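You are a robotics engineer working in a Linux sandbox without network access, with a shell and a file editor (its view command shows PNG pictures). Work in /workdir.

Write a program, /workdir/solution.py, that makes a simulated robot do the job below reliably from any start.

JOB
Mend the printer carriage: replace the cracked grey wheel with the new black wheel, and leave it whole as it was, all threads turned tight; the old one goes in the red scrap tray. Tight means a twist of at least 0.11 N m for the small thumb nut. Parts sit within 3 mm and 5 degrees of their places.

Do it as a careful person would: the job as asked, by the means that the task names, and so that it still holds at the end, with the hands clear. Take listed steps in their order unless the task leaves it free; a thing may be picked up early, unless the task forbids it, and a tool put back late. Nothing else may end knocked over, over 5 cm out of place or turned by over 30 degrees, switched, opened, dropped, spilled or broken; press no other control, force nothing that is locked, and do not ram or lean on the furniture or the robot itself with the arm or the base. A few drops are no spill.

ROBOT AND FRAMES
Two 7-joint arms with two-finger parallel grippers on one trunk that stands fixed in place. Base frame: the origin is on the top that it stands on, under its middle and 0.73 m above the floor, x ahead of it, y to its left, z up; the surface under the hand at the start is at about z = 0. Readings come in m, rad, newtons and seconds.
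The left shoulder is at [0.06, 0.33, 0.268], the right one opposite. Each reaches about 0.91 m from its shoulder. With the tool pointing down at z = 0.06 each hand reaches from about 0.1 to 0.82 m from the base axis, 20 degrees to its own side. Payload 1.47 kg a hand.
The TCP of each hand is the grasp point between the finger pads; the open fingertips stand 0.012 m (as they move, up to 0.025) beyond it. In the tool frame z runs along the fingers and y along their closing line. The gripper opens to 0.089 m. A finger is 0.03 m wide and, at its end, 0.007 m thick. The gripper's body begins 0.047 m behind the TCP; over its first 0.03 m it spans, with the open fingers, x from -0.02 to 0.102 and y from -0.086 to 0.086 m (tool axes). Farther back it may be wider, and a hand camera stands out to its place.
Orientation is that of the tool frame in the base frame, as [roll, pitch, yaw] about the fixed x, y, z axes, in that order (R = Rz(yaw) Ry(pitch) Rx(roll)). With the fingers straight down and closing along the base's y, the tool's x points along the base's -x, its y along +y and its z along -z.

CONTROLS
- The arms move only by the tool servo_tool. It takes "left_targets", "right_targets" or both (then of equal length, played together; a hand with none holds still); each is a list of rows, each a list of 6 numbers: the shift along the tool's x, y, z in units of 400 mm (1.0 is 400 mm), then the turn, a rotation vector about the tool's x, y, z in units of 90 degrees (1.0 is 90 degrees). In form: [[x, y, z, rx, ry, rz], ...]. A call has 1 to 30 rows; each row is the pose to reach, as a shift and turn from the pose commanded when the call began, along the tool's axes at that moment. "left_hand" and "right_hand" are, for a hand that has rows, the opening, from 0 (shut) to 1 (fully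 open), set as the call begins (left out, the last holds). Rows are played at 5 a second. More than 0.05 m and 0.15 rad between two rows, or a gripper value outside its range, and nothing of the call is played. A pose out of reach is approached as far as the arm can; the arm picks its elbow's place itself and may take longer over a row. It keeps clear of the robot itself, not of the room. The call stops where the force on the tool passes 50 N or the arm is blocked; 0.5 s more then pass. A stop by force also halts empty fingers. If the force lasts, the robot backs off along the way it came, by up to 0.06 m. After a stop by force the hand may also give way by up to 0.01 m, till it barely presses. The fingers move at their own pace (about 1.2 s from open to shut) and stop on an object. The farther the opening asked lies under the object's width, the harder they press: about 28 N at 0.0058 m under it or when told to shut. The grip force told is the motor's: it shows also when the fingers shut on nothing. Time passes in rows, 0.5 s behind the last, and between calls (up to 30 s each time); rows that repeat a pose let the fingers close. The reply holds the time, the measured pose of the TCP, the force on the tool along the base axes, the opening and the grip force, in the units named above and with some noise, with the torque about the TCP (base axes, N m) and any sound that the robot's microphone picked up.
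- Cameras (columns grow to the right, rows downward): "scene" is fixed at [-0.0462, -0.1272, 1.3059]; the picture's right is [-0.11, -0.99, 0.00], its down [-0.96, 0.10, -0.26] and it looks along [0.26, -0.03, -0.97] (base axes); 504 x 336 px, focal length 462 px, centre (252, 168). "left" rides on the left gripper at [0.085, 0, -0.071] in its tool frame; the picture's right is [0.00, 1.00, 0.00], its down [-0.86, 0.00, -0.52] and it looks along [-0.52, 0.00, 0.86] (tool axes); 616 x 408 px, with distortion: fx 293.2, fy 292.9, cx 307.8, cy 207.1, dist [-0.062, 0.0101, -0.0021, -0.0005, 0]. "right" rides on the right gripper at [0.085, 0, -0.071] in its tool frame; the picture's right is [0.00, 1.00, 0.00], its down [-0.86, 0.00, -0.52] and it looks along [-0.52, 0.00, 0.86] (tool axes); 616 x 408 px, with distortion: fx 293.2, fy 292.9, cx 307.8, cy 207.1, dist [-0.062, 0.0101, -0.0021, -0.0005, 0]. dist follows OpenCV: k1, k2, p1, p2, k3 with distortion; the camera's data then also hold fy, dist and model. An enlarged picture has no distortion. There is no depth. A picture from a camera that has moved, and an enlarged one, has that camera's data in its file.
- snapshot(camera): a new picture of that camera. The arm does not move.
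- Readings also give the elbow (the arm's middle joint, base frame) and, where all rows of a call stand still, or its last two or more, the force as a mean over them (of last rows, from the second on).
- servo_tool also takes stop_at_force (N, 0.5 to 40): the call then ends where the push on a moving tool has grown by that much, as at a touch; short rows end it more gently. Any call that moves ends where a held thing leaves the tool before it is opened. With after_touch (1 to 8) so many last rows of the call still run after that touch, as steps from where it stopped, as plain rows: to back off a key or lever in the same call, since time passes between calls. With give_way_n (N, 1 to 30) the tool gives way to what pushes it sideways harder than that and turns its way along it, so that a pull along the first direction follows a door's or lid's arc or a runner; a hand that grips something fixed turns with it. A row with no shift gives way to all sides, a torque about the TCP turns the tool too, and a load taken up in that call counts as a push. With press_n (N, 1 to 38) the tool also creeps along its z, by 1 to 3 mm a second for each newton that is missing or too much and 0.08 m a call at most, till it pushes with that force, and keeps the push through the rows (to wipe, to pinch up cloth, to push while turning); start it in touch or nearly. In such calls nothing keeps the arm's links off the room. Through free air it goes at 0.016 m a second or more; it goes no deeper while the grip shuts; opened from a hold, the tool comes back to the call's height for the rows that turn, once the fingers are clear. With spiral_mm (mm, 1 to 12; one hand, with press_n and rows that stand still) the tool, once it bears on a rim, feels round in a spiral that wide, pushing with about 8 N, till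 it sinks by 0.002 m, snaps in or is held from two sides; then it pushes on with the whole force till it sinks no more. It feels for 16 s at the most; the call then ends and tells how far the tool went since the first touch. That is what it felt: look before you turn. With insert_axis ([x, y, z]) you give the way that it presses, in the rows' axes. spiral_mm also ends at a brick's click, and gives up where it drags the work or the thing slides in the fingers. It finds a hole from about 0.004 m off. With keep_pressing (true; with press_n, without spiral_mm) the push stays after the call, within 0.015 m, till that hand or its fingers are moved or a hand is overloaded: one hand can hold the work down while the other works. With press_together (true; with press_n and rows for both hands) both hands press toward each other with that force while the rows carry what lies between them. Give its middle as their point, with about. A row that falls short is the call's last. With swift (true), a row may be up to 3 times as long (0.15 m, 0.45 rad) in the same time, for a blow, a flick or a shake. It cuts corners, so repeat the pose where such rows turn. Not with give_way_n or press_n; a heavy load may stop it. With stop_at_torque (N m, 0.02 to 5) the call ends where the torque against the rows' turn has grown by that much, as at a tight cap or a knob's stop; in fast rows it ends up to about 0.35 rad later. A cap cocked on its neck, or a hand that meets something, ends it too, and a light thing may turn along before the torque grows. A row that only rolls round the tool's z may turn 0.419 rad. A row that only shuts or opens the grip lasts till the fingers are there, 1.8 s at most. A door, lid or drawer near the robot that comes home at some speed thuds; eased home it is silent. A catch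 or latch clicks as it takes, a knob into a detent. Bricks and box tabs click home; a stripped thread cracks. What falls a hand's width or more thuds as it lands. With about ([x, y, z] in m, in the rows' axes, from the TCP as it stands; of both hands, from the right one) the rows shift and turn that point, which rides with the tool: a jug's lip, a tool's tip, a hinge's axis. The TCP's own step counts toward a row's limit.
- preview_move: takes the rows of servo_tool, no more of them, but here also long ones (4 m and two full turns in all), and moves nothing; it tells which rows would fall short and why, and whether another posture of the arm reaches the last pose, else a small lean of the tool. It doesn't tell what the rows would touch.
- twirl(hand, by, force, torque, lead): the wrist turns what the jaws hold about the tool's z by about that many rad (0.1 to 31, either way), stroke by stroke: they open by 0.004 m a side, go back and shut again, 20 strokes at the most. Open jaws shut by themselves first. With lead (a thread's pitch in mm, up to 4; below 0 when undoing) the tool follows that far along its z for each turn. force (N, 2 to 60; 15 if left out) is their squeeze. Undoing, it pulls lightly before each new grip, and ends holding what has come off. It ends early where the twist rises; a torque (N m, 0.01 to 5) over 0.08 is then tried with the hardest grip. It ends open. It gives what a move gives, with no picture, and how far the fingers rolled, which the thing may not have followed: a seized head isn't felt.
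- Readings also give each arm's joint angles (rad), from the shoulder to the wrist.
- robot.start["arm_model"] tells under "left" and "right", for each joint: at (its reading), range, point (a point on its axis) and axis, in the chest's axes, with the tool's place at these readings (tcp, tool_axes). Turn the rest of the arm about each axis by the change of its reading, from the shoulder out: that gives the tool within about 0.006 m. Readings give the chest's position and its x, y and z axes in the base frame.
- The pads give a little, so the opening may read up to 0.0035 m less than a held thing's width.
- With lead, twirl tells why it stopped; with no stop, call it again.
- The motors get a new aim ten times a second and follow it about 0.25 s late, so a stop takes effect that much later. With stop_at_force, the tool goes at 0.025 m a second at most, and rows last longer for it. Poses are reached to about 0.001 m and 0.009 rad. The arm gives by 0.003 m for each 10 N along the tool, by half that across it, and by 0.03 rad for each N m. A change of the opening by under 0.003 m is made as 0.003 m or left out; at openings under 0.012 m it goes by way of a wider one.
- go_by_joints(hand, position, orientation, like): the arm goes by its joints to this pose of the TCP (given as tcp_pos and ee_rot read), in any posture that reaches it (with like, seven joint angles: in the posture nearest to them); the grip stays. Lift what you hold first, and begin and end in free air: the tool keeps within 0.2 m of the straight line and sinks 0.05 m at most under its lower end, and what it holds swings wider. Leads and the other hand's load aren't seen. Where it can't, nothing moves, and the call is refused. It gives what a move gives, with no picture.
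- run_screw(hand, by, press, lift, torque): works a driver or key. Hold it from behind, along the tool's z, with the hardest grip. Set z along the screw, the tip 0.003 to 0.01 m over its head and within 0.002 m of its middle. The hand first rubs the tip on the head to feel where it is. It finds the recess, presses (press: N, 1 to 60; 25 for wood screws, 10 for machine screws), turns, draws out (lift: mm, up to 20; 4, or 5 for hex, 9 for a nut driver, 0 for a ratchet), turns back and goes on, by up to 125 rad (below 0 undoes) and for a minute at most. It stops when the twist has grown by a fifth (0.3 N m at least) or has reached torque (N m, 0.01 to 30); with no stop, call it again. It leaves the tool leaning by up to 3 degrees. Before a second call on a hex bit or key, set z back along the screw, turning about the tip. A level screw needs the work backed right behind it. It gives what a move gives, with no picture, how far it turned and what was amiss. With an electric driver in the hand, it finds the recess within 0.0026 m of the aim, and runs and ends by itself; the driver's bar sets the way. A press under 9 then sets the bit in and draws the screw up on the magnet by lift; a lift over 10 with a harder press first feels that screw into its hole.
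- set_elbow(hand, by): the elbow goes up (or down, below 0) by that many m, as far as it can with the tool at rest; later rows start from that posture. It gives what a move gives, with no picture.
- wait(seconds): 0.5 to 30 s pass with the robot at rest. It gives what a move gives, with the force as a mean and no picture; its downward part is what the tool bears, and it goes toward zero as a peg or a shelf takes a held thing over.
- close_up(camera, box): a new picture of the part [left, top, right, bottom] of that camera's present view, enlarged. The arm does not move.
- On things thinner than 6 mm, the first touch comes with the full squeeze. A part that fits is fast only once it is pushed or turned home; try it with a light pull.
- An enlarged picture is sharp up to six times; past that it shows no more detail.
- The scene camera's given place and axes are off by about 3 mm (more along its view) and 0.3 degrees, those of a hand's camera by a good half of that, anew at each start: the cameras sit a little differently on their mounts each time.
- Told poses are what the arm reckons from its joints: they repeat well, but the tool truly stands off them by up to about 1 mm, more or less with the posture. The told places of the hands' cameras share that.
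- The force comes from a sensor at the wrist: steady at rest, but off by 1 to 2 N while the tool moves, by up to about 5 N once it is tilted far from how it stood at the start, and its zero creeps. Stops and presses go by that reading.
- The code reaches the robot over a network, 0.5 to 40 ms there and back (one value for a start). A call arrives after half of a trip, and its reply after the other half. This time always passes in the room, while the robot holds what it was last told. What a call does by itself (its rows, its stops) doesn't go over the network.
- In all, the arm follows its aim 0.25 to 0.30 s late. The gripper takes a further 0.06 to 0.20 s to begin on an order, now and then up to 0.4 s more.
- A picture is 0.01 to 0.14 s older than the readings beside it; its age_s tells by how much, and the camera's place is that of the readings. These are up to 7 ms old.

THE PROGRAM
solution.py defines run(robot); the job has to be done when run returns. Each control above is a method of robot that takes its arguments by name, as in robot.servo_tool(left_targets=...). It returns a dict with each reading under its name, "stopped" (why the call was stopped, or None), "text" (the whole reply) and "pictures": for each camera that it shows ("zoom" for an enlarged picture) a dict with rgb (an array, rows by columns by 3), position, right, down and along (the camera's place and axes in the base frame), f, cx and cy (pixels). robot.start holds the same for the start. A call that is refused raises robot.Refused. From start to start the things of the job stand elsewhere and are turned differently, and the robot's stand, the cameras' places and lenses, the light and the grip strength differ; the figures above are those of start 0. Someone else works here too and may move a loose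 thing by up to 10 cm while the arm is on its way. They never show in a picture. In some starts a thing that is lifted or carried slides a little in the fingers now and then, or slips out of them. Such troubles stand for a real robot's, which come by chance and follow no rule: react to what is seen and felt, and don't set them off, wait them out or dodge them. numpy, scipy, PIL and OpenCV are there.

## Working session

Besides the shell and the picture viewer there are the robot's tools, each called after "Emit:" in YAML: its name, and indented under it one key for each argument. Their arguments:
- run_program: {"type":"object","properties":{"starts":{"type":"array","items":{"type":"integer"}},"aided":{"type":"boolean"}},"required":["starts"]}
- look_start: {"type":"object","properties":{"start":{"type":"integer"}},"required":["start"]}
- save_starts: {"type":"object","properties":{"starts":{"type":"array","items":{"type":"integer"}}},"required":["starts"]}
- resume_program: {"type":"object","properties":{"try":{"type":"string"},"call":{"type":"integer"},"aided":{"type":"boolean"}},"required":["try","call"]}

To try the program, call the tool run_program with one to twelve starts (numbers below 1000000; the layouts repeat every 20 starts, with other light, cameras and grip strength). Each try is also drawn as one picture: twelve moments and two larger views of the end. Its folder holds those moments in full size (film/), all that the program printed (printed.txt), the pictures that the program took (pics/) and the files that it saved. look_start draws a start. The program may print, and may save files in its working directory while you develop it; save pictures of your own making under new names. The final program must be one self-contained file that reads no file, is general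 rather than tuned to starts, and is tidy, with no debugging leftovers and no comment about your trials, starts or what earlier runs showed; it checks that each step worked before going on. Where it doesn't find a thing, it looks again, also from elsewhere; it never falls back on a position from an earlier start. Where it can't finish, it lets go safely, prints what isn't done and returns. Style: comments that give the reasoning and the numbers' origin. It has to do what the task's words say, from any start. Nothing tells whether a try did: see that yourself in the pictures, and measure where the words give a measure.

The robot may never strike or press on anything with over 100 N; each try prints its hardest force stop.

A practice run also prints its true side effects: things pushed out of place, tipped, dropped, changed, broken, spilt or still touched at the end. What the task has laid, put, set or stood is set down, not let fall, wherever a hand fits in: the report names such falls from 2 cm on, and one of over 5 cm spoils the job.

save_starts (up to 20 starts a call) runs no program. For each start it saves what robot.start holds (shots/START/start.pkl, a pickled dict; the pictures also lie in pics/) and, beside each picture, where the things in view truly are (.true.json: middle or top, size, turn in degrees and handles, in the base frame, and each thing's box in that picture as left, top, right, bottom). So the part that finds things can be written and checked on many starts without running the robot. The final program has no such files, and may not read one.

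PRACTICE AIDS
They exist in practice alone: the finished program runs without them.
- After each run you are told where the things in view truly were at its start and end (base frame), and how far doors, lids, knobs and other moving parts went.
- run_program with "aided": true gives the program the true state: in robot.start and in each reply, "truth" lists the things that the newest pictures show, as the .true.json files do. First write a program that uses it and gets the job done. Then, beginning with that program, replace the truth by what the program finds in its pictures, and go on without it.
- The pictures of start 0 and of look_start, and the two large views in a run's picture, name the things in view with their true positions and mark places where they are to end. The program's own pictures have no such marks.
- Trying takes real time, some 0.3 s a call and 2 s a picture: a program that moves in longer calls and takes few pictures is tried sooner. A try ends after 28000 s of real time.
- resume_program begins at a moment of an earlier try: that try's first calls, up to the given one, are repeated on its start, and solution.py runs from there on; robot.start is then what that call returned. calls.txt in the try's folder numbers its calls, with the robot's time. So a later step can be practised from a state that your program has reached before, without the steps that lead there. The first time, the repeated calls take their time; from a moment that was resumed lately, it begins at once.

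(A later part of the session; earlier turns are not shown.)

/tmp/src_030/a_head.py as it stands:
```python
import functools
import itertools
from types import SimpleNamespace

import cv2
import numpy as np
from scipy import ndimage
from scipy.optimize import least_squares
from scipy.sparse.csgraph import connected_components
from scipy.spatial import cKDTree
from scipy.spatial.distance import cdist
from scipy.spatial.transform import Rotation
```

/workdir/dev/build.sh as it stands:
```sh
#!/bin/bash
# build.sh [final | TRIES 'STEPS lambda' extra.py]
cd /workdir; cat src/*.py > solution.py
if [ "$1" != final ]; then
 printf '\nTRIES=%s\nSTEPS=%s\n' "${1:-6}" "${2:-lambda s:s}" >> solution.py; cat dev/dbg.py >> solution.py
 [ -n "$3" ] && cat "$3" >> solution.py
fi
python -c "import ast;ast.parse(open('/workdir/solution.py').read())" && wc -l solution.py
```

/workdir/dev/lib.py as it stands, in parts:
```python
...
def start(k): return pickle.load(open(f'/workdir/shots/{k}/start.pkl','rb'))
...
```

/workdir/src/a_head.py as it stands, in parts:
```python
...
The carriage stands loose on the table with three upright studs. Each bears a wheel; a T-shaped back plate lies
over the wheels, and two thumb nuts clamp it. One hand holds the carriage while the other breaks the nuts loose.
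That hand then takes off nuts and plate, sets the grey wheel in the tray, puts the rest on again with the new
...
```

```bash
cd /workdir && python - <<'E'
import ast,tokenize,io
src=open('solution.py').read()
L=src.splitlines()
keep=set()
for t in tokenize.generate_tokens(io.StringIO(src).readline):
    if t.type==tokenize.COMMENT and not t.string.startswith('# ---'): keep.add(t.start[0])
for i in sorted(keep):
    if i<1720: print(i,L[i-1].strip())
E
```

```text
30 # Geometry and cameras
91 r2 = np.minimum(x * x + y * y, 3.0)  # the lens model holds only inside the picture
121 self.sense = np.sign(self.axes[0, 2])  # the left arm's joints 1, 3, 5 and 7 count the other way round
146 lever = 0.3  # m that weigh as much as 1 rad
159 # Clearances: the hand as boxes, the arm as balls, the room as a distance field
176 ((-0.015, half, -0.005), (0.015, half + 0.010, tip)),         # finger ends
178 ((-0.016, half, -0.030), (0.016, half + 0.022, -0.005)),      # finger roots
180 ((-0.012, -knuckle, -0.085), (0.012, knuckle, -0.034)),       # knuckles
181 ((-0.028, -0.055, -0.080), (0.028, 0.055, -0.042)),           # body
183 ((-0.056, -0.022, -0.118), (-0.030, 0.022, -0.082)),          # box on its back
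184 ((0.030, -0.008, -0.125), (0.085, 0.008, -0.088)),            # camera stalk
185 ((0.072, -0.015, -0.100), (0.104, 0.015, -0.070))])           # camera
219 # The links are 0.1 m thick; the shoulder, elbow and wrist housings bulge along their axes.
231 self.column, self.trunk = len(column), len(trunk)  # how many of the balls are those parts
243 # The robot itself stops a hand that comes within about 0.02 m of the other arm's shoulder or upper arm.
260 empty[0, 0, 0] = False  # a distance field needs one filled cell
278 # The mast between the arms: its foot, its flat head and the pole that leans back from it.
292 # The parts. Sizes are in m, measured in close-ups. The carriage's frame has its origin under the
293 # stud at the foot of the T-shaped back plate, x along the T's bar and y toward that bar.
294 # A pose is (x, y, z, lean about x, lean about y, yaw).
305 BOSS_RADIUS, BOSS_HEIGHT = 0.0075, 0.004  # a nut stands on a boss, and the plate on three as high
306 PITCH, THREAD = 0.0008, 12 * np.pi  # M5; the nut comes free after six turns
310 TIP_ABOVE = 0.003  # fingertips end this far over a part's underside, clear of what it rests on
313 # Styles of grasp: the hand's tilt, and where the part sits along the 0.03 m wide pads. A part that lies close
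314 # to something is taken with the pads' edge. Leaning by 10 degrees takes the hand's body off a wall that the part
315 # touches; leaning farther, under an overhang, leaves only the pads' lower corners to grip with.
354 self.seat, self.stud = seat, stud   # its place on the carriage
355 self.foot = None                    # its height on the carriage, while it is on
356 self.pose = self.last_seen = None   # its pose while it stands by itself and is known; else where to look
391 if self.lying == "upside down" or tilt * along_pads > 0:  # its wide part is lower, or the pads' edge higher
400 # Overview: top views of the table, likely places of things, and a height map
403 FINE = 5  # top views have five cells to one of the height map
418 corners[:, 2] = np.maximum(corners[:, 2], -0.05)  # what lies farther back is out of the picture
444 # The sheet reaches up to 0.03 m beyond its print on each side, and 0.27 m up.
446 # It is 0.42 m wide; if less was seen, the rest lies outward, beyond the pictures.
553 # kind: (level that it shows at, its colour, its shape, the yaws to try in degrees)
576 if "wheel" in kind:  # any dark spot would pass for a wheel, but a loose wheel has bare table round it
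602 for level in (0.02, 0.12, 0.2):  # the tracker needs a first guess, so try low, middle and high ones
616 meet = np.abs(normals @ base) / size < 0.002 * reach  # the rays pass within 0.6 pixel
626 return points[cKDTree(points).query(points, k=8)[0][:, -1] < 0.02]  # stray matches stand alone
649 # Points far along the plane from the rest belong to something else that happens to line up.
670 if thing.pose is not None:  # its shadow is about half as wide as it is high
677 bare = ~ndimage.binary_opening(~bare, np.ones((2, 2)))  # slivers are shadows' edges
682 # Whatever hides the table counts as 0.08 m high at least, a little over the small things on the bench.
691 # Close looks: outlines of the parts fitted to the edges in an enlarged picture
694 FAINT_EDGE = 3.0     # grey levels a pixel; the grain makes about 1
695 MOUNT_DOUBT = 0.003  # how far a hand's camera may sit off its told place along its view
734 # The hand's fingers and what they hold: does the line of sight cross one of their boxes?
752 for radius, first, last in self.barrels:  # drawn round z, with the eye toward -y
839 # Neighbouring points err together, so ten of them count as one reading good to a pixel.
845 # Where glare has made the picture white, no edge can show. That excuses up to 0.3 of the outline.
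871 # The mounts are good to 0.002 m across and 0.2 degrees, and the table is at z = 0 within the arm's 0.001 m.
936 # An arm with its hand and camera
939 ROLL_LIMIT = 2.8  # joint 7 ends at 3.05 rad, and the arm swings its elbow before it gets there
941 SQUEEZE = 0.006   # an opening this far under a thing's width gives the full 28 N
942 CARRY_Z = 0.145   # with the TCP this high, a held part passes 0.02 m over the nuts
943 HIGH_Z = 0.36     # and from here, a move by the joints that sinks 0.05 m still clears the leaflets
944 OPEN_MIDDLE = np.array([0.31, 0.0, 0.0])  # halfway between the robot and the leaflets, and between the arms
957 self.robot, self.name, self.readings = robot, name, readings  # both arms share the readings
962 self.load = self.grasp = None  # the thing it holds, and that thing's origin and axes in the tool frame
963 self.span = 0.0                # how wide that thing is between the jaws
964 self.barred = []               # tool poses that seemed clear, but to which there was no way
967 self.aim = self.position, self.frame  # the commanded pose, which rows count from
997 if not past_load:  # of the hand, only the fingers come between the camera and its load, and they are 0.012 m thick
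1014 # Past six times the picture gets no sharper.
1030 # A held thing keeps the jaws within 0.0035 m of its width; empty jaws go on to the opening asked.
1071 if off > 0.003 or turn > 0.05:  # to keep clear of itself, the robot stops short without calling it a stop
1084 self.shift(0.0003 * max(self.bearing(), 0) * UP)  # the arm gives that much for each newton that it still pushes with
1152 # A way that begins or ends in a tight spot can't be asked to be any clearer than that.
1157 # A detour leads round the mast and the arm's own column; a slant leads out from under a shoulder.
1178 # Over long ways the servo lets the elbow stray, so come in by the joints.
1208 # The elbow may have strayed close to the mast; a way out of there only has to get no tighter.
1220 except Stuck:  # close to the other arm, the robot's own planner may find no way
1271 # Who holds, who turns, and from where
1274 GRIP_RISE = TIP_ABOVE + tip_length(2 * NUT_RADIUS)  # the TCP over the underside of a nut that it holds
1277 WRENCH_ROLL = 0.6  # a nut goes from snug to tight in 0.2 rad, so three times that is room enough
1278 SWING = 0.07       # running a nut swings the carriage about it, which takes the studs this far from its first middle
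1315 # The pads' upper corners overlap the deck by 0.012 m, at its height.
1341 # With joint 6 near 0, joints 5 and 7 line up, and small moves would swing the wrist about.
1365 # The links are only roughly known, and the arms pick their elbows' places, so keep the two well apart.
1370 # The turning hand's camera has to point away from the holding hand.
1397 # The bench: what is where, and how a hand gets to it
1400 SEEN = 0.5  # share of an outline that has to lie on edges; shadows and glare take some of it
1438 left.other, right.other, self.arm = right, left, right  # self.arm is the one at work
1440 # The carriage is pinched by its deck, between the nozzle and the two wheels that stand flush with its edges.
1445 # The plate is pinched by the T's stem, with the fingers just short of its bar.
1487 if thing is self.tray:  # it has no sharp edges, and there is room to spare in it
1505 for lying in sorted(part.shapes, reverse=True):  # the side comes last: it takes long, and is seldom needed
1512 fits.append((support - 0.1 * (lying == "on its side"), lying, tuple(pose)))  # of many tries, one fits by chance
1521 # Under the TCP the camera sees it at 30 degrees, so a part that sits high seems to lie off its stud.
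1530 # An outline that seems much lower than the seat is that of the part below, 0.01 m down at least.
1544 fits.append((support - 15 * np.linalg.norm((pose - guess)[:3]), support, pose))  # in doubt, it has stayed put
1582 elif support < 0.3 and not on_side:  # bare table, or nothing like it
1620 nearer.append(self.arm.snapshot())  # from nearer, a soft shadow no longer looks like an edge
1633 for quarter in range(3):  # from three sides, since the fingers and the carriage hide some of the table
1650 if thing in (self.carriage, self.tray):  # big things have to lie clear of the fingers in the picture
1653 # A hand that leans toward its camera sees at too flat an angle, so it looks before it leans.
1676 thing.pose[5] = planned[5] + wrap(2 * (thing.pose[5] - planned[5])) / 2  # its two ends are alike
1706 # Two of the looks are from higher up and steeper, which tells a shift of the camera from a turn.
```

```bash
cd /workdir && sed -n 1720,2010p solution.py
```

```text
# ----------------------------------------------------------------------------
# The job. Each step begins from the state that the bench is in, so a step that failed can be run again.
# ----------------------------------------------------------------------------

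RUN_GRIP, RUN_OPEN = 0.020, 0.028  # short jaw moves for running a nut; they still squeeze it with 20 N
RUN_SINK = 0.0004  # aiming this much low keeps the joints' steps from lifting the carriage by its nut
TIGHT = 0.165  # N m: half as much again as the 0.11 asked for


class Job(Bench):
    def __init__(self, robot):
        super().__init__(robot)
        self.worker = None   # the arm that takes the carriage apart
        self.holding = None  # the plan by which the other arm is at the carriage
        self.home = None     # where the carriage stood before it was touched
        self.cramped = []    # poses at which the hands lacked room for it
        self.loose, self.tight = [], []

    def steps(self):
        """(what it is for, how it is done), in the order of the leaflet's assembly, backward and then forward."""
        steps = [("find the carriage, the new wheel and the tray", self.find_all), ("break the nuts loose", self.loosen)]
        steps += [(f"take off the {part.name}", functools.partial(self.take_off, part)) for part in (*self.nuts, self.plate)]
        steps += [("tell the cracked wheel from the others", self.pick_out_old), ("scrap the cracked wheel", self.scrap)]
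        steps += [(f"put on the {part.name}", functools.partial(self.put_on, part)) for part in (self.new, self.plate, *self.nuts)]
        return steps + [("turn the nuts tight", self.tighten), ("put the carriage back in its place", self.go_home),
                        ("see that the cracked wheel is in the tray", self.scrap)]

    def find_all(self):
        for arm in self.arms:
            arm.move(at(arm.position, max(arm.position[2], HIGH_Z)))
        for _ in range(3):
            self.survey()
            if not self.missing():
                return
        raise Stuck(f"the {self.missing()[0].name} is nowhere to be seen")

    # ---- picking up and setting down

    def grasps(self, arm, thing, pose, sides=(1, -1), style=UPRIGHT, rise=0.045):
        """The clear tool poses for taking a thing at a pose; its neighbours on the carriage leave room all round."""
        if thing is self.plate:  # the fingers can only move away from where its limbs meet
            sides = [side for side in sides if side * style[1] >= 0]
        skip = [thing, self.carriage] if pose[2] > 0.04 else [thing]
        # The plate's better side comes first: with its bar toward the camera, all three holes are in view.
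        return [tool for side in sides[:1 if thing.round else 2] for tool in arm.clear_poses(
            [tool_pose(p, thing.grasp(side, style)) for p in thing.spun(pose)], thing.opening, skip, rise)]

    def grab(self, thing, pose):
        arm = self.arm
        arm.grip(thing.width - SQUEEZE)
        if not -0.004 < arm.width - thing.width < 0.003:
            thing.foot, thing.last_seen = None, pose[:2]  # if it was thought to be on a stud, that has to be seen anew
            raise Stuck(f"the fingers didn't shut on the {thing.name}")
        arm.span = thing.width
        # The jaws have drawn it to their middle.
        origin, axes = grasp_of(pose, arm.position, arm.frame)
        arm.carry(thing, arm.load_pose((origin - [0, (origin + axes @ thing.pinch)[1], 0], axes)))

    def pick_up(self, thing, arm, sides=(1, -1), style=UPRIGHT):
        """Picks a thing up from the table. Tells whether the hand had room for that."""
        def poses():
            return self.grasps(arm, thing, thing.pose, sides, style)

        if not poses():
            return False
        self.employ(arm)
        try:
            position, frame = self.approach(thing, poses, thing.opening)
            self.come_down(position, frame, thing, 0.035)
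        except Cramped:
            self.let_go()
            return False
        self.grab(thing, thing.pose)
        arm.move(position + 0.01 * UP - 0.03 * frame[:, 2])
        return True

    def pick_up_anyhow(self, thing, arms):
        """Picks a thing up in the plainest grasp that is clear."""
        self.room.allow_for(placed(thing.pose, thing.pinch), thing.width / 2)
        try:
            for pinch, style, arm in itertools.product(thing.pinches(), STYLES, arms):
                thing.pinch_at(*pinch)
                if self.pick_up(thing, arm, style=style):
                    return
        finally:
            thing.pinch_at(*thing.usual_pinch)
        if thing.gap_to(placed(self.carriage.pose, self.carriage.corners(5))).min() < 0.03:
            self.make_room(thing)
        raise Stuck(f"neither hand gets at the {thing.name}")

    def take(self, thing, arm, sides, style):
        """Picks a thing up in a certain grasp; by way of a better place if it lies awkwardly for that."""
        for _ in range(3):
            if self.pick_up(thing, arm, sides, style):
                return
            self.pick_up_anyhow(thing, (arm, arm.other))
            self.park(arm, sides, style)
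        raise Stuck(f"the {arm.name} hand doesn't get at the {thing.name}")

    def turn_over(self, part, arm):
        """Turns a part that lies wrong about the jaws' closing line, till it topples the rest of the way by itself.

        At the table the hand can lean from -40 degrees, where its camera gets low, to 65; 0.02 m higher, to 75.
        """
        if part is self.plate:  # 115 degrees stand it on its bar's edge, well past its tipping point
            take, side, leave, beside = (np.radians(-40), -0.008), 1, (np.radians(75), 0.0), (0, 0.018, 0.02)
        else:                   # 75 degrees bring a disc from its top onto its side, and from there onto its foot
            take, side, leave, beside = (np.radians(-10), -0.009), -1, (np.radians(65), -0.009), (0, 0, 0)
        self.take(part, arm, (-1,), take)
        part.lay("on its side" if part.round else "upright")
        origin, axes = part.grasp(side, leave)
        arm.grasp = origin - axes @ beside, axes  # where it will come to lie
        self.park(arm, *([] if part.lying == "upright" else [(-1,), take]), look=False)
        self.let_go()
        self.inspect(part, upright_pose(part.pose, 0.0, part.pose[5]))

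    def fetch(self, thing, arm, sides=(1, -1)):
        """Gets a thing from the table into an arm's upright hand, the right way up; unless it is back on its stud."""
        for _ in range(6):
            self.find(thing)
            if thing.foot is not None:
                return
            if thing.lying == "upright":
                return self.take(thing, arm, sides, UPRIGHT)
            self.turn_over(thing, arm)
        raise Stuck(f"the {thing.name} won't lie the right way up")

    def lower(self, margin, level):
        """Lowers the load from about `margin` over a level till it bears there; lets go, and draws back."""
        arm, part = self.arm, self.arm.load
        if not arm.feel_down(margin + 0.012):
            raise Stuck(f"there is nothing to bear the {part.name}")
        pose, arm.load = arm.load_pose(), None
        part.pose = upright_pose(pose, np.clip(pose[2], level - 0.0015, level + 0.0015), pose[5])
        arm.grip(part.opening)
        arm.shift(-0.04 * arm.frame[:, 2])

    def park(self, taker=None, sides=(1, -1), style=UPRIGHT, look=True):
        """Sets the load down on bare table near the carriage, where `taker` can pick it up again."""
        arm, part = self.arm, self.arm.load
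        middle = (part.corners().min(0) + part.corners().max(0)) / 2 * [1, 1, 0]
        radius = np.linalg.norm((part.corners() - middle)[:, :2], axis=1).max()
        spots = np.array([(x, y, 0.008) for x in np.arange(0.12, 0.6, 0.02) for y in np.arange(-0.44, 0.45, 0.02)])
        # The open fingers reach 0.032 m from their middle, and need to pass by the neighbours.
        spots = spots[(self.room.gap_to(spots) > radius + 0.032) & ~on_robot(spots[:, :2], self.feet, radius + 0.12)]
        # The carriage may yet swing round and creep: its corners then sweep 0.08 m from its middle.
        near = arm.position if self.carriage.pose is None else placed(self.carriage.pose, at(DECK_MIDDLE, 0))
        away = np.linalg.norm(spots[:, :2] - near[:2], axis=1)
        # Within 0.26 m of a column, a hand that rises from the table comes up under that arm's shoulder.
        awkward = 0.3 * ramp(cdist(spots[:, :2], self.feet).min(1), 0.26, 0.14) + 0.5 * np.abs(spots[:, 0] - OPEN_MIDDLE[0])
        spots = spots[np.argsort(away + awkward + (away < 0.08 + radius + 0.032))]

        def goals():
            for spot in spots:
                poses = [upright_pose(spot - rot_z(yaw) @ middle, 0.0, yaw) for yaw in ALL_ROUND]
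                for position, frame in arm.clear_poses([tool_pose(p, arm.grasp) for p in poses], part.opening)[:8]:
                    pose = upright_pose(position + frame @ arm.grasp[0], 0.0, yaw_of(frame @ arm.grasp[1]))
                    if self.grasps(taker or arm, part, pose, sides, style):
                        yield position + 0.035 * UP, frame

        if not arm.travel(itertools.islice(goals(), 60)):
            raise Stuck(f"there is no free place for the {part.name}")
        # It may have slid or turned in the fingers; once that is seen, it can be levelled and brought nearer.
        place = arm.load_pose()
        margin = 0.004 + 2 * arm.doubt if look and self.see_in_hand() else 0.015
        arm.move(*tool_pose(upright_pose(place, margin, arm.load_pose()[5]), arm.grasp), stop_at_force=6)
        self.lower(margin, 0.0)

    def put_down(self):
        for arm in (arm for arm in self.arms if arm.load):
            self.employ(arm)
            self.park()

    # ---- the carriage as a whole

    def carrying_holds(self, pose):
        """The (arm, grasp, pinch) that get at the carriage at a pose: upright ones and the nearer arm first.

        Close to a shoulder the hand has to lean. It may do so far over the carriage's low front; over its back,
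        0.2 rad leave 0.007 m between the gripper's body and the nuts. If the deck can't be had, a tight nut is a handle.
        """
        carriage, holds = self.carriage, []
        arms = sorted(self.arms, key=lambda arm: -arm.side * pose[1])
        by_deck = [(carriage.usual_pinch, lean) for lean in (UPRIGHT, (0.2, 0), (-0.2, 0), (0.35, 0), (0.52, -0.006))]
        by_nut = [((at(STUDS[nut.stud], NUT_SEAT + TIP_ABOVE), nut.width, turn), UPRIGHT)
                  for nut in self.tight for turn in (0, np.pi / 2)]
        for ways in (by_deck, by_nut):
            for (pinch, lean), side, arm in itertools.product(ways, (1, -1), arms):
                carriage.pinch_at(*pinch)
                grasp = carriage.grasp(side, side * np.array(lean))
                if arm.clear_poses([tool_pose(pose, grasp)], carriage.opening, [carriage], 0.07):
                    holds.append((arm, grasp, pinch))
            if holds:
                break
        return holds

    def route(self, start, target, holds):
        """(which of the holds, poses) for carrying the carriage low over the table, or None."""
        carriage = self.carriage
        change = np.r_[(target - start)[:2], 0, 0, 0, wrap(target[5] - start[5])]
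        across = np.array([-change[1], change[0], 0, 0, 0, 0])
        for bend in (0, 1, -1, 2, -2) if np.linalg.norm(across) > 0.06 else (0,):  # straight, else in a bow
            way = [start + k * change + bend * k * (1 - k) * across for k in np.linspace(0, 1, 9)]
            gaps = [self.room.gap_to(placed(pose, carriage.corners(5)), [carriage]).min() for pose in way]
            if min(gaps) < min(0.01, gaps[0], max(gaps[-1], 0)) - 0.002:
                continue
            for index, (arm, grasp, pinch) in enumerate(holds):
                carriage.pinch_at(*pinch)
                poses = [tool_pose(pose, grasp) for pose in way]
                if all(arm.clear_poses([pose], carriage.opening, [carriage], 0.07) for pose in poses[::-1]):
                    if np.ptp([arm.kinematics.inverse(*pose)[6] for pose in poses]) < np.pi:
                        return index, way
        return None

    def shift(self, arm, grasp, pinch, way):
        """Carries the carriage along a route, 0.004 m over the table."""
        carriage = self.carriage
        carriage.pinch_at(*pinch)
        self.employ(arm)
        position, frame = self.approach(carriage, lambda: [tool_pose(carriage.pose, grasp)], carriage.opening)
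        if not same_place(carriage.pose, way[0], 0.015, 0.15):
            raise Stuck("the carriage was moved")
        self.home = carriage.pose if self.home is None else self.home
        self.come_down(position, frame, carriage, 0.06)
        self.grab(carriage, carriage.pose)
        stops = [arm.aim, (position + 0.004 * UP, frame)]
        stops += [tool_pose(upright_pose(pose, arm.table_z + 0.004, pose[5]), arm.grasp) for pose in way[1:]]
        if arm.follow([pose for a, b in zip(stops, stops[1:]) for pose in line(*a, *b, 0.01)], stop_at_force=8):
            raise Stuck("the carriage met something")
        self.let_go()

    def carry_to(self, targets, suits=lambda pose: True):
        """Shifts the carriage to the first of some poses that suits and has a route. Tells whether there was one."""
        holds = self.carrying_holds(self.carriage.pose)
        for target in itertools.takewhile(lambda _: holds, targets):
            while (route := self.route(self.carriage.pose, target, holds)) and suits(target):
                index, way = route
                try:
                    self.shift(*holds.pop(index), way)
                    self.look_at_carriage()
                    return True
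                except Cramped:
                    self.let_go()
        return False

    def free_poses(self):
        """Other poses at which the carriage would stand clear of everything, the nearest first."""
        return [pose for pose in nearby_poses(self.carriage.pose, 0.05, 0.5) if not on_robot(pose[None, :2], self.feet, 0.15)[0]
                and self.room.gap_to(placed(pose, self.carriage.corners(5)), [self.carriage]).min() > 0.015]

    def go_home(self):
        """Back to where it stood, or as near as the things round that place allow."""
        self.look_at_carriage()
        near = [self.home] + [pose for pose in nearby_poses(self.home, 0.015, 0.17) if same_place(pose, self.home, 0.03, 0.36)]
        if not same_place(self.carriage.pose, self.home, 0.015, 0.2) and not self.carry_to(near):
            # No one hold does for both ends, so it goes by way of a pose at which the hand can take it anew.
            if self.carry_to(self.free_poses()[:100], lambda pose: self.route(pose, self.home, self.carrying_holds(pose))):
                self.carry_to(near)
        if not same_place(self.carriage.pose, self.home, 0.04, 0.45):
            raise Stuck("the carriage isn't back in its place")

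    def plans(self, swing):
        """Plans for holding the carriage, roomy ones first. An arm that gets at the wheel and the tray is the better worker."""
        plans = []
        for arm in self.arms:
            bonus = 0.002 * arm.calibrated + 0.002 * sum(
                arm.kinematics.inverse(at(thing.pose, GRIP_RISE), tool_frame(0)) is not None
                for thing in (self.new, self.tray) if thing.pose is not None)
            plans += [(plan.merit + bonus + plan.roomy, plan) for plan in plan_holds(arm, self.carriage, self.carriage.pose, swing)]
        return [plan for _, plan in sorted(plans, key=lambda item: -item[0])]

    def make_room(self, beside=None):
        """Shifts the carriage to the nearest place that is as roomy as can be had, and clear of a thing beside it."""
        carriage, arms = self.carriage, [self.worker] if self.worker else self.arms

        def suits(pose):
            return any(plan.roomy or not swing for arm in arms for plan in plan_holds(arm, carriage, pose, swing))

        self.find(carriage)
        self.cramped.append(carriage.pose)
        poses = [pose for pose in self.free_poses() if not any(same_place(pose, tight, 0.04, 0.4) for tight in self.cramped)
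                 and not (beside and beside.gap_to(placed(pose, carriage.corners(5))).min() < 0.04)]
        for swing in (SWING, 0.05, 0.0):
            open_poses = (pose for pose in poses if any(room_to_swing(arm, carriage, pose, swing) for arm in arms))
            if self.carry_to(itertools.islice(open_poses, 60), suits):
                return

    def hold(self, swing=0.0):
        """One hand pinches the deck: alone, the carriage spins at 0.05 N m, well under what a tight nut takes."""
        self.look_at_carriage()
        plans = self.plans(swing)
```

```bash
cd /workdir && sed -n 2010,2290p solution.py; sed -n 1088,1112p solution.py
```

```text
        plans = self.plans(swing)
        if not any(plan.roomy for plan in plans):
            self.make_room()
            plans = self.plans(swing)
        planned = self.carriage.pose
        for plan in plans:
            worker, holder = plan.worker, plan.worker.other
            self.employ(worker)
            self.calibrate()
            holder.grip(FULL_OPEN)
            if worker.rest() and holder.jump([stops[::-1] + [plan.before] for stops in holder.stops_above(plan.before)]):
                break
            holder.rest()  # it may have got half way, in a posture that suits no other work
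        else:
            raise Cramped("no hand has a clear way to hold the carriage")
        self.holding, self.worker = plan, worker
        self.over_nut(self.nuts[0], 0.0)
        if not same_place(self.carriage.pose, planned, 0.008, 0.08):
            raise Stuck("the carriage was moved")
        self.home = self.carriage.pose if self.home is None else self.home
        position, frame, width = hold_pose(self.carriage.pose, plan.side, plan.slope)
        holder.settle(backed_off(position, frame), frame, stop_at_force=8)
        holder.settle(position, frame, stop_at_force=6)
        holder.grip(width - SQUEEZE)
        if not -0.004 < holder.width - width < 0.003:
            raise Stuck("the fingers didn't shut on the deck")

    def let_go(self):
        """Brings the hands clear: empty jaws open and draw back, and a hand at the deck goes to rest."""
        arm, holder = self.arm, self.holding and self.holding.worker.other
        if holder:
            holder.grip(FULL_OPEN)
        if arm.load is self.carriage:
            arm.feel_down(0.008)
            pose, arm.load = arm.load_pose(), None
            self.carriage.pose = upright_pose(pose, arm.table_z, pose[5])
        if arm.position[2] < CARRY_Z - 0.01:
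            if not arm.load and arm.width < FULL_OPEN - 0.002:
                arm.grip(arm.width + 0.012 if arm.width > 0.04 else max(arm.width, 0.034))
            arm.shift(-0.02 * arm.frame[:, 2])
            arm.move(at(arm.position, max(arm.position[2], CARRY_Z)))
        if holder:
            holder.other.rest()
            holder.move(*holder.kinematics.forward(self.holding.before)[:2], step=0.012)
            self.holding = None
            self.employ(holder.other)

    # ---- nuts

    def over_nut(self, nut, roll):
        """The pose for wrenching a nut, `roll` from the middle of the room that the holding hand leaves."""
        def poses():
            yaw = self.carriage.pose[5] + self.holding.yaws[nut.stud] - roll
            return [(self.on_stud(nut)[:3] + GRIP_RISE * UP, tool_frame(yaw))]

        return self.approach(self.carriage, poses, NUT_OPEN)

    def loosen(self):
        self.hold(SWING)
        for nut in (nut for nut in self.nuts if nut not in self.loose):
            position, frame = self.over_nut(nut, WRENCH_ROLL / 2)
            self.come_down(position, frame, self.carriage)
            for _ in range(4):
                self.arm.twirl(-0.5, 60, 0.5)
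                self.arm.settle(position, frame, NUT_OPEN)
                # The fingers may have slipped round a nut that stayed tight; a loose one turns with 0.02 N m.
                self.arm.grip(RUN_GRIP)
                stiff = self.arm.roll(-0.5, step=0.1, stop_at_torque=0.06)
                self.arm.grip(NUT_OPEN)
                if not stiff:
                    self.loose.append(nut)
                    break
                self.arm.settle(position, frame)
            else:
                raise Stuck(f"the {nut.name} doesn't come loose")
        self.let_go()

    def tighten(self):
        self.hold()
        for nut in (nut for nut in self.nuts if nut not in self.tight):
            position, frame = self.over_nut(nut, -WRENCH_ROLL / 2)
            self.come_down(position, frame, self.carriage)
            for _ in range(16):  # over a turn, in case the running ended early
                if "rose to the torque asked for" in self.arm.twirl(0.5, 15, TIGHT):
                    self.tight.append(nut)
                    break
                self.arm.settle(position, frame, NUT_OPEN)
            else:
                raise Stuck(f"the {nut.name} doesn't get tight")
        self.let_go()

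    def free_rolls(self, nut, seed=None):
        """The working arm's stances over a nut, and the first and last of those that it can roll through."""
        stances, other = rolled_stances(self.arm.kinematics, self.on_stud(nut, 0), seed), self.arm.other.stance()
        first, last = free_stroke([min(self.room.gap(s, [self.carriage]), s.gap_to_arm(other)) for s in stances])
        if ROLLS[last] - ROLLS[first] < 1.0:
            raise Cramped(f"there is no room to turn the {nut.name}")
        return stances, first, last

    def mid_stroke(self, nut, foot):
        """Tool poses on a nut, from the middle of its free roll outward."""
        stances, first, last = self.free_rolls(nut)
        order = sorted(range(first, last + 1, 3), key=lambda k: abs(2 * k - first - last))
        return [(self.on_stud(nut, foot)[:3] + GRIP_RISE * UP, stances[k].frame) for k in order]

    def run_nut(self, nut, angle, sink, step=0.4, **options):
        """Runs the nut between the jaws along its thread, in strokes as long as the wrist allows; ends gripping it.

        Each stroke aims `sink` lower than the thread would lead it. Tells whether one was stopped.
        """
        arm, sense = self.arm, np.sign(angle)
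        _, first, last = self.free_rolls(nut, arm.joints)
        now, (begin, end) = arm.joints[6] * arm.kinematics.roll_sense, ROLLS[[first, last]][::int(sense)]
        angle, pressed = abs(angle), 0.0
        while angle > 0.05:
            if (end - now) * sense < min(angle, 0.5):
                back = min(abs(end - begin), angle) - (end - now) * sense
                if arm.roll(-sense * back, RUN_OPEN, -pressed):
                    raise Stuck(f"the {arm.name} hand met something")
                now, pressed = now - sense * back, 0.0
            turn = min(angle, (end - now) * sense, 25 * step)
            if arm.roll(sense * turn, RUN_GRIP, sink - pressed, LEAD, step, **options):
                return True
            now, angle, pressed = now + sense * turn, angle - turn, sink
            nut.foot = float(np.clip(nut.foot - sense * turn * LEAD, NUT_SEAT, NUT_FREE))
        return False

    def unscrew(self, nut):
        arm = self.arm
        position, frame = self.approach(self.carriage, lambda: self.mid_stroke(nut, nut.foot), NUT_OPEN)
        self.come_down(position, frame, self.carriage)
        empty, angle = arm.bearing(), (NUT_FREE - nut.foot) / LEAD + 3.0
        for _ in range(4):
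            if self.run_nut(nut, -angle, RUN_SINK):
                raise Stuck(f"the {arm.name} hand met something")
            # Pulled up, a nut that is still on its thread tips the 3 N carriage; a free one weighs 0.4 N.
            arm.rows([[0, 0, -0.002, 0, 0, 0]])
            free = arm.bearing() > empty - 1.1
            if free:
                self.grab(nut, upright_pose(arm.position, arm.position[2] - GRIP_RISE))
                return self.draw_off(empty)
            arm.rows([[0, 0, 0.0016, 0, 0, 0]])
            angle = 2 * np.pi
        raise Stuck(f"the {nut.name} doesn't come off its thread")

    def screw_down(self, nut):
        """Runs a nut down till it is snug. The jaws are round it."""
        # Where the thread takes hold is known to 2 rad or so; from there on, slow rows keep the late stop small.
        if nut.foot > NUT_SEAT + 3.5 * LEAD:
            self.run_nut(nut, (nut.foot - NUT_SEAT) / LEAD - 3.0, RUN_SINK)
        self.run_nut(nut, 12.0, 0.0012, 0.1, stop_at_torque=0.04)
        self.arm.grip(NUT_OPEN)

    # ---- parts off and on

    def draw_off(self, empty):
        """Lifts the load off its stud, and makes sure that the carriage stays behind."""
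        arm = self.arm
        start, rise = arm.aim[0], STUD_TOP + 0.006 - arm.load_pose()[2]
        for up in (0.004, rise):
            arm.move(start + up * UP, step=0.004)
            if arm.bearing() < empty - 1.6:
                part, foot = arm.load, arm.load_pose()[2] - up
                arm.move(start, step=0.002)
                arm.load, part.foot = None, foot
                raise Stuck(f"the {part.name} takes the carriage with it")
        arm.move(at(start, CARRY_Z))

    def lift_off(self, part):
        """Takes a part off the carriage, if it is on."""
        self.employ(self.worker)
        self.find(part)
        if part.foot is not None and part in self.nuts:
            self.unscrew(part)
        elif part.foot is not None:
            position, frame = self.approach(self.carriage, lambda: self.grasps(self.arm, part, self.on_stud(part)), part.opening)
            self.come_down(position, frame, self.carriage, 0.045)
            empty = self.arm.bearing()
            self.grab(part, self.on_stud(part))
            self.draw_off(empty)

    def take_off(self, part):
        self.lift_off(part)
        if self.arm.load:
            self.park()

    def pick_out_old(self):
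        """The grey tyre is the lightest of the three."""
        self.look_at_carriage()
        view = self.arm.close_up(self.carriage.model, self.carriage.pose, 0.004)
        shades = [tyre_shade(view, upright_pose(spot, spot[2])) for spot in placed(self.carriage.pose, np.c_[STUDS, [WHEEL_SEAT] * 3])]
        if max(shades) < 1.3 * np.median(shades):
            self.arm.roll(-np.copysign(1.2, self.arm.joints[6] * self.arm.kinematics.roll_sense))
            raise Stuck("no wheel looks greyer than the others")
        self.old.stud = self.new.stud = int(np.argmax(shades))

    def in_tray(self):
        """Looks whether the old wheel lies in the tray."""
        if self.old.pose is None or self.old.pose[2] < TRAY_FLOOR / 2 or not self.hover(self.old.pose, 0.16):
            return False
        self.see(self.old, self.old.pose)
        if self.old.pose is None:
            self.tray.pose, self.tray.last_seen = None, self.old.last_seen  # it may have been moved with the tray
            self.find(self.tray)
            self.find(self.old)
        return self.old.pose is not None and self.old.pose[2] > TRAY_FLOOR / 2

    def scrap(self):
        def poses(arm):
            """Over the tray's middle. Close to a shoulder the hand has to lean, and sets the wheel down edge first."""
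            middle = upright_pose(self.tray.pose, TRAY_FLOOR)
            for tilt in (0, 0.2, -0.2, 0.35, -0.35, 0.5, -0.5):
                yield from self.grasps(arm, self.old, middle, style=(tilt, 0.0), rise=0.13)

        if self.old.foot is not None or self.old in self.missing():
            self.lift_off(self.old)
        if self.in_tray():
            return
        self.find(self.tray)
        arm = next((arm for arm in (self.arm, self.arm.other) if any(poses(arm))), self.arm)
        if self.arm.load and arm is not self.arm:
            self.park(arm)
        if not arm.load:
            self.fetch(self.old, arm)
        position, frame = self.approach(self.tray, lambda: poses(arm), self.old.opening)
        self.come_down(position + 0.014 * UP, frame, self.tray, 0.03)
        self.lower(0.014, TRAY_FLOOR)
        if not self.in_tray():
            raise Stuck("the grey wheel isn't in the tray")

    def thread_on(self, part, foot):
        """Lowers the load over its stud till it bears at this height. The jaws stay shut."""
        arm = self.arm

        def poses():
            if part in self.nuts:
                return self.mid_stroke(part, foot)
            targets = [tool_pose(pose, arm.grasp) for pose in part.spun(self.on_stud(part, foot))]
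            return arm.clear_poses(targets, part.opening, [self.carriage])

        _, frame = self.approach(self.carriage, poses, part.opening)
        yaw = yaw_of(frame @ arm.grasp[1]) if part.round else self.carriage.pose[5]
        self.come_down(*tool_pose(upright_pose(self.on_stud(part, 0), STUD_TOP + 0.012, yaw), arm.grasp), self.carriage, 0.0)
        if not self.see_in_hand():
            raise Stuck(f"the {part.name} sits askew in the fingers")
        yaw = arm.load_pose()[5] if part.round else yaw
        position, frame = tool_pose(upright_pose(self.on_stud(part, 0), STUD_TOP + 0.002, yaw), arm.grasp)
        arm.settle(position, frame, stop_at_force=6)
        arm.feel_down(STUD_TOP + 0.004 - foot)
        # A part's height in the fingers is known to 0.002 m; a nut has only 0.0065 m to go, the others 0.024 and more.
        low = self.carriage.pose[2] + foot + (0.002 if part in self.nuts else 0.004)
        if arm.load_pose()[2] > low and arm.feel_in() > low:
            arm.move(at(arm.position, position[2]), step=0.004)
            raise Stuck(f"the {part.name} doesn't go over its stud")
        # The stud may have been drawn along a little; it is where the part is.
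        self.carriage.pose = self.carriage.pose + np.r_[(arm.load_pose() - self.on_stud(part, 0))[:2], np.zeros(4)]
        arm.load, part.foot = None, foot

    def put_on(self, part):
        arm, is_nut = self.worker, part in self.nuts
        if part.foot is not None and not is_nut:  # it has stuck on its way down
            self.lift_off(part)
        elif part.foot is None:
            self.find(self.carriage)
            sides = [side for side in (1, -1) if self.grasps(arm, part, self.on_stud(part, part.seat), [side])]
            self.fetch(part, arm, sides or (1, -1))
        self.employ(arm)
        if arm.load:
            self.thread_on(part, NUT_FREE if is_nut else part.seat)
            arm.grip(part.opening)
            # A nut is gripped anew. Off the wrist's axis it would be dragged round in a circle, and if the push
            # has slid it up the pads, the fingertips would rub on the plate.
            if is_nut:
                arm.settle(self.on_stud(part)[:3] + GRIP_RISE * UP, tool_frame(yaw_of(arm.frame)), stop_at_force=8)
        elif is_nut:
            self.come_down(*self.approach(self.carriage, lambda: self.mid_stroke(part, part.foot), NUT_OPEN), self.carriage)
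        if is_nut:
            self.screw_down(part)
        self.let_go()
        self.look_at_carriage()
        self.see_on_stud(part)
        """Sets the jaws, gives them 0.6 s, and rolls; the tool goes down by `sink` first, and then by `lead` a rad."""
        angles = np.linspace(0, angle, int(np.ceil(abs(angle) / step)) + 1)[1:]
        waiting = [np.zeros(6)] * (0 if width is None else 3) + [[0, 0, sink, 0, 0, 0]] * (sink != 0)
        return self.rows(waiting + [[0, 0, sink + lead * a, 0, 0, a] for a in angles], width, **options)

    def twirl(self, by, force, torque):
        """Turns the nut between the jaws by one short stroke, with the hardest grip if it is stiff."""
        reply = self.call("twirl", hand=self.name, by=by, force=force, torque=torque, lead=float(np.copysign(1000 * PITCH, by)))
        self.aim = self.position, self.frame
        return reply["text"]

    def load_pose(self, grasp=None):
        origin, axes = grasp or self.grasp
        axes = self.frame @ axes
        lean = swing(UP, axes[:, 2])
        return np.r_[self.position + self.frame @ origin, lean[:2], yaw_of(rot(lean).T @ axes)]

    def carry(self, thing, pose):
        """Notes that the hand holds a thing, and how."""
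        self.load, self.grasp = thing, grasp_of(pose, self.position, self.frame)
        thing.pose = thing.foot = None

    # ---- moves that are checked against the room

    def stance(self, joints=None, width=None):
```

```bash
cd /workdir && sed -i 's/and two thumb nuts clamp it\. One hand holds the carriage while the other breaks the nuts loose\./and three thumb nuts clamp it. One hand holds the carriage while the other breaks the nuts loose./' src/a_head.py && grep -n "thumb nuts clamp" src/a_head.py && cat > solution.py <<'E'
import numpy as np
def run(robot):
    s = robot.start
    hand = min(("left", "right"), key=lambda h: abs(abs(s[h + "_ee_rot"][0]) - np.pi) + abs(s[h + "_ee_rot"][1]))
    print(hand, s[hand + "_tcp_pos"], s[hand + "_width"], s["text"][:400].replace("\n", " | "))
    def go(turn, opening=None, n=2):
        kw = {hand + "_targets": [[0, 0, 0, 0, 0, turn / (np.pi / 2)]] * n}
        if opening is not None:
            kw[hand + "_hand"] = opening
        return robot.servo_tool(**kw)
    zero = go(0, n=3)[hand + "_torque"][2]
    go(0, 0.0, 8)
    out = []
    for k in range(22):
        r = go(-0.008)
        out.append(round(r[hand + "_torque"][2] - zero, 3))
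    print("twist while undoing:", out)
E
grep twirl runs/037_start200/calls.txt | tail -4
```

```text
4:over the wheels, and three thumb nuts clamp it. One hand holds the carriage while the other breaks the nuts loose.
118 167.1 s twirl
581 1091.0 s twirl
589 1110.8 s twirl
597 1131.0 s twirl
```

Emit:
resume_program:
  try: "runs/037_start207"
  call: 612

```text
start 207: the program ran to its end; ended at 1228 s after 24 calls; force stops 0; side effects: pc head is still touched; pc nut2 is still touched; picture: runs/038_start207/film.png
truly, at the start (base frame, m): print head middle [0.2, -0.076, 0.044], turned -55.0 degrees; black wheel middle [0.175, 0.109, 0.005], turned -151.0 degrees; black wheel middle [0.21, -0.035, 0.059], turned -55.0 degrees; black wheel middle [0.242, -0.081, 0.059], turned -55.0 degrees; back plate middle [0.209, -0.07, 0.07], turned -55.0 degrees; small thumb nut middle [0.191, -0.083, 0.084], turned -55.0 degrees; small thumb nut middle [0.21, -0.035, 0.084], turned -55.0 degrees; small thumb nut middle [0.242, -0.081, 0.084], turned -55.0 degrees; cracked grey wheel middle [0.191, -0.083, 0.059], turned -55.0 degrees; red scrap tray top [0.339, -0.182, 0.004], turned 158.0 degrees; leaflet middle [0.52, -0.003, 0.133], turned -93.0 degrees; brown flat box left lid wing middle [0.456, -0.548, 0.002], turned to 0.0 degrees (shut 90.0, open 0.0); brown flat box left back ear middle [0.345, -0.538, 0.002], turned to 0.0 degrees (shut 90.0, open 0.0); red scrap tray middle [0.339, -0.182, 0.012], turned 158.0 degrees; resin bishop middle [0.395, 0.32, 0.028], turned 180.0 degrees; brown flat box lid middle [0.452, -0.65, 0.002], turned to 0.0 degrees (shut 90.0, open 0.0)
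truly, at the end (base frame, m): print head middle [0.211, -0.086, 0.044], turned -49.0 degrees; spacer middle [0.202, -0.093, 0.05], turned -49.0 degrees; black wheel middle [0.202, -0.093, 0.059], turned -179.0 degrees; spacer middle [0.217, -0.044, 0.05], turned -50.0 degrees; black wheel middle [0.217, -0.044, 0.059], turned -50.0 degrees; spacer middle [0.253, -0.086, 0.05], turned -49.0 degrees; black wheel middle [0.253, -0.086, 0.059], turned -49.0 degrees; back plate middle [0.218, -0.079, 0.07], turned -50.0 degrees; small thumb nut middle [0.202, -0.093, 0.084], turned 72.0 degrees; small thumb nut middle [0.217, -0.044, 0.084], turned 46.0 degrees; small thumb nut middle [0.253, -0.086, 0.084], turned -62.0 degrees; red scrap tray top [0.339, -0.182, 0.004], turned 158.0 degrees; red scrap tray middle [0.339, -0.182, 0.012], turned 158.0 degrees; leaflet middle [0.52, -0.003, 0.133], turned -93.0 degrees; resin pawn middle [0.32, 0.32, 0.022], turned 180.0 degrees; corner post middle [0.255, 0.345, 0.035], turned -90.0 degrees
truly, parts that move: brown flat box left lid wing turns from 90 (shut) to 0 (open) degrees: 0 at the start, 0 to 0 on the way, 0 at the end; brown flat box left back ear turns from 90 (shut) to 0 (open) degrees: 0 at the start, 0 to 0 on the way, 0 at the end; brown flat box lid turns from 90 (shut) to 0 (open) degrees: 0 at the start, 0 to 0 on the way, 0 at the end; brown flat box lid flap turns from 90 (shut) to 0 (open) degrees: 0 at the start, 0 to 0 on the way, 0 at the end; brown flat box back wall turns from 90 (shut) to 0 (open) degrees: -0 at the start, -0 to -0 on the way, -0 at the end; brown flat box left side turns from 90 (shut) to 0 (open) degrees: 0 at the start, 0 to 0 on the way, 0 at the end; brown flat box left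 front ear turns from 90 (shut) to 0 (open) degrees: -0 at the start, -0 to -0 on the way, -0 at the end
left [0.2535, -0.0866, 0.1047] 0.0328 clock: 1202.7 | left_tcp_pos: [0.2535, -0.0866, 0.1047] | left_ee_rot: [3.14, -0.002, -2.244] | left_wrist_force: [-0.6, -0.2, -0.9] | left_mean force: [-0.66, -0.2, -0.82] | left_torque: [0.04, -0.1, -0.01] | left_width: 0.0328 | left_grasp_force: 0.1 | left_joint angles: [0.56, 0.171, 0.581, 2.25, -0.133, 0.752, -1.012] | left_elbow: [0.1238, 0.2559, 0.5491] | right_tcp_pos: [0.2503, -0.0523, 0.0449] | right_ee_rot: 
twist while undoing: [-0.03, -0.16, -0.14, -0.15, -0.16, -0.15, -0.16, -0.16, -0.16, -0.14, -0.13, -0.14, -0.13, -0.13, -0.13, -0.13, -0.12, -0.12, -0.12, -0.11, -0.11, -0.1]
```

```bash
cd /workdir && dev/build.sh final && diff solution.py runs/037_start200/solution.py; md5sum solution.py
```

```text
2338 solution.py
4c4
< over the wheels, and three thumb nuts clamp it. One hand holds the carriage while the other breaks the nuts loose.
---
> over the wheels, and two thumb nuts clamp it. One hand holds the carriage while the other breaks the nuts loose.
945d02865237902756408f79c16e9f26  solution.py
```

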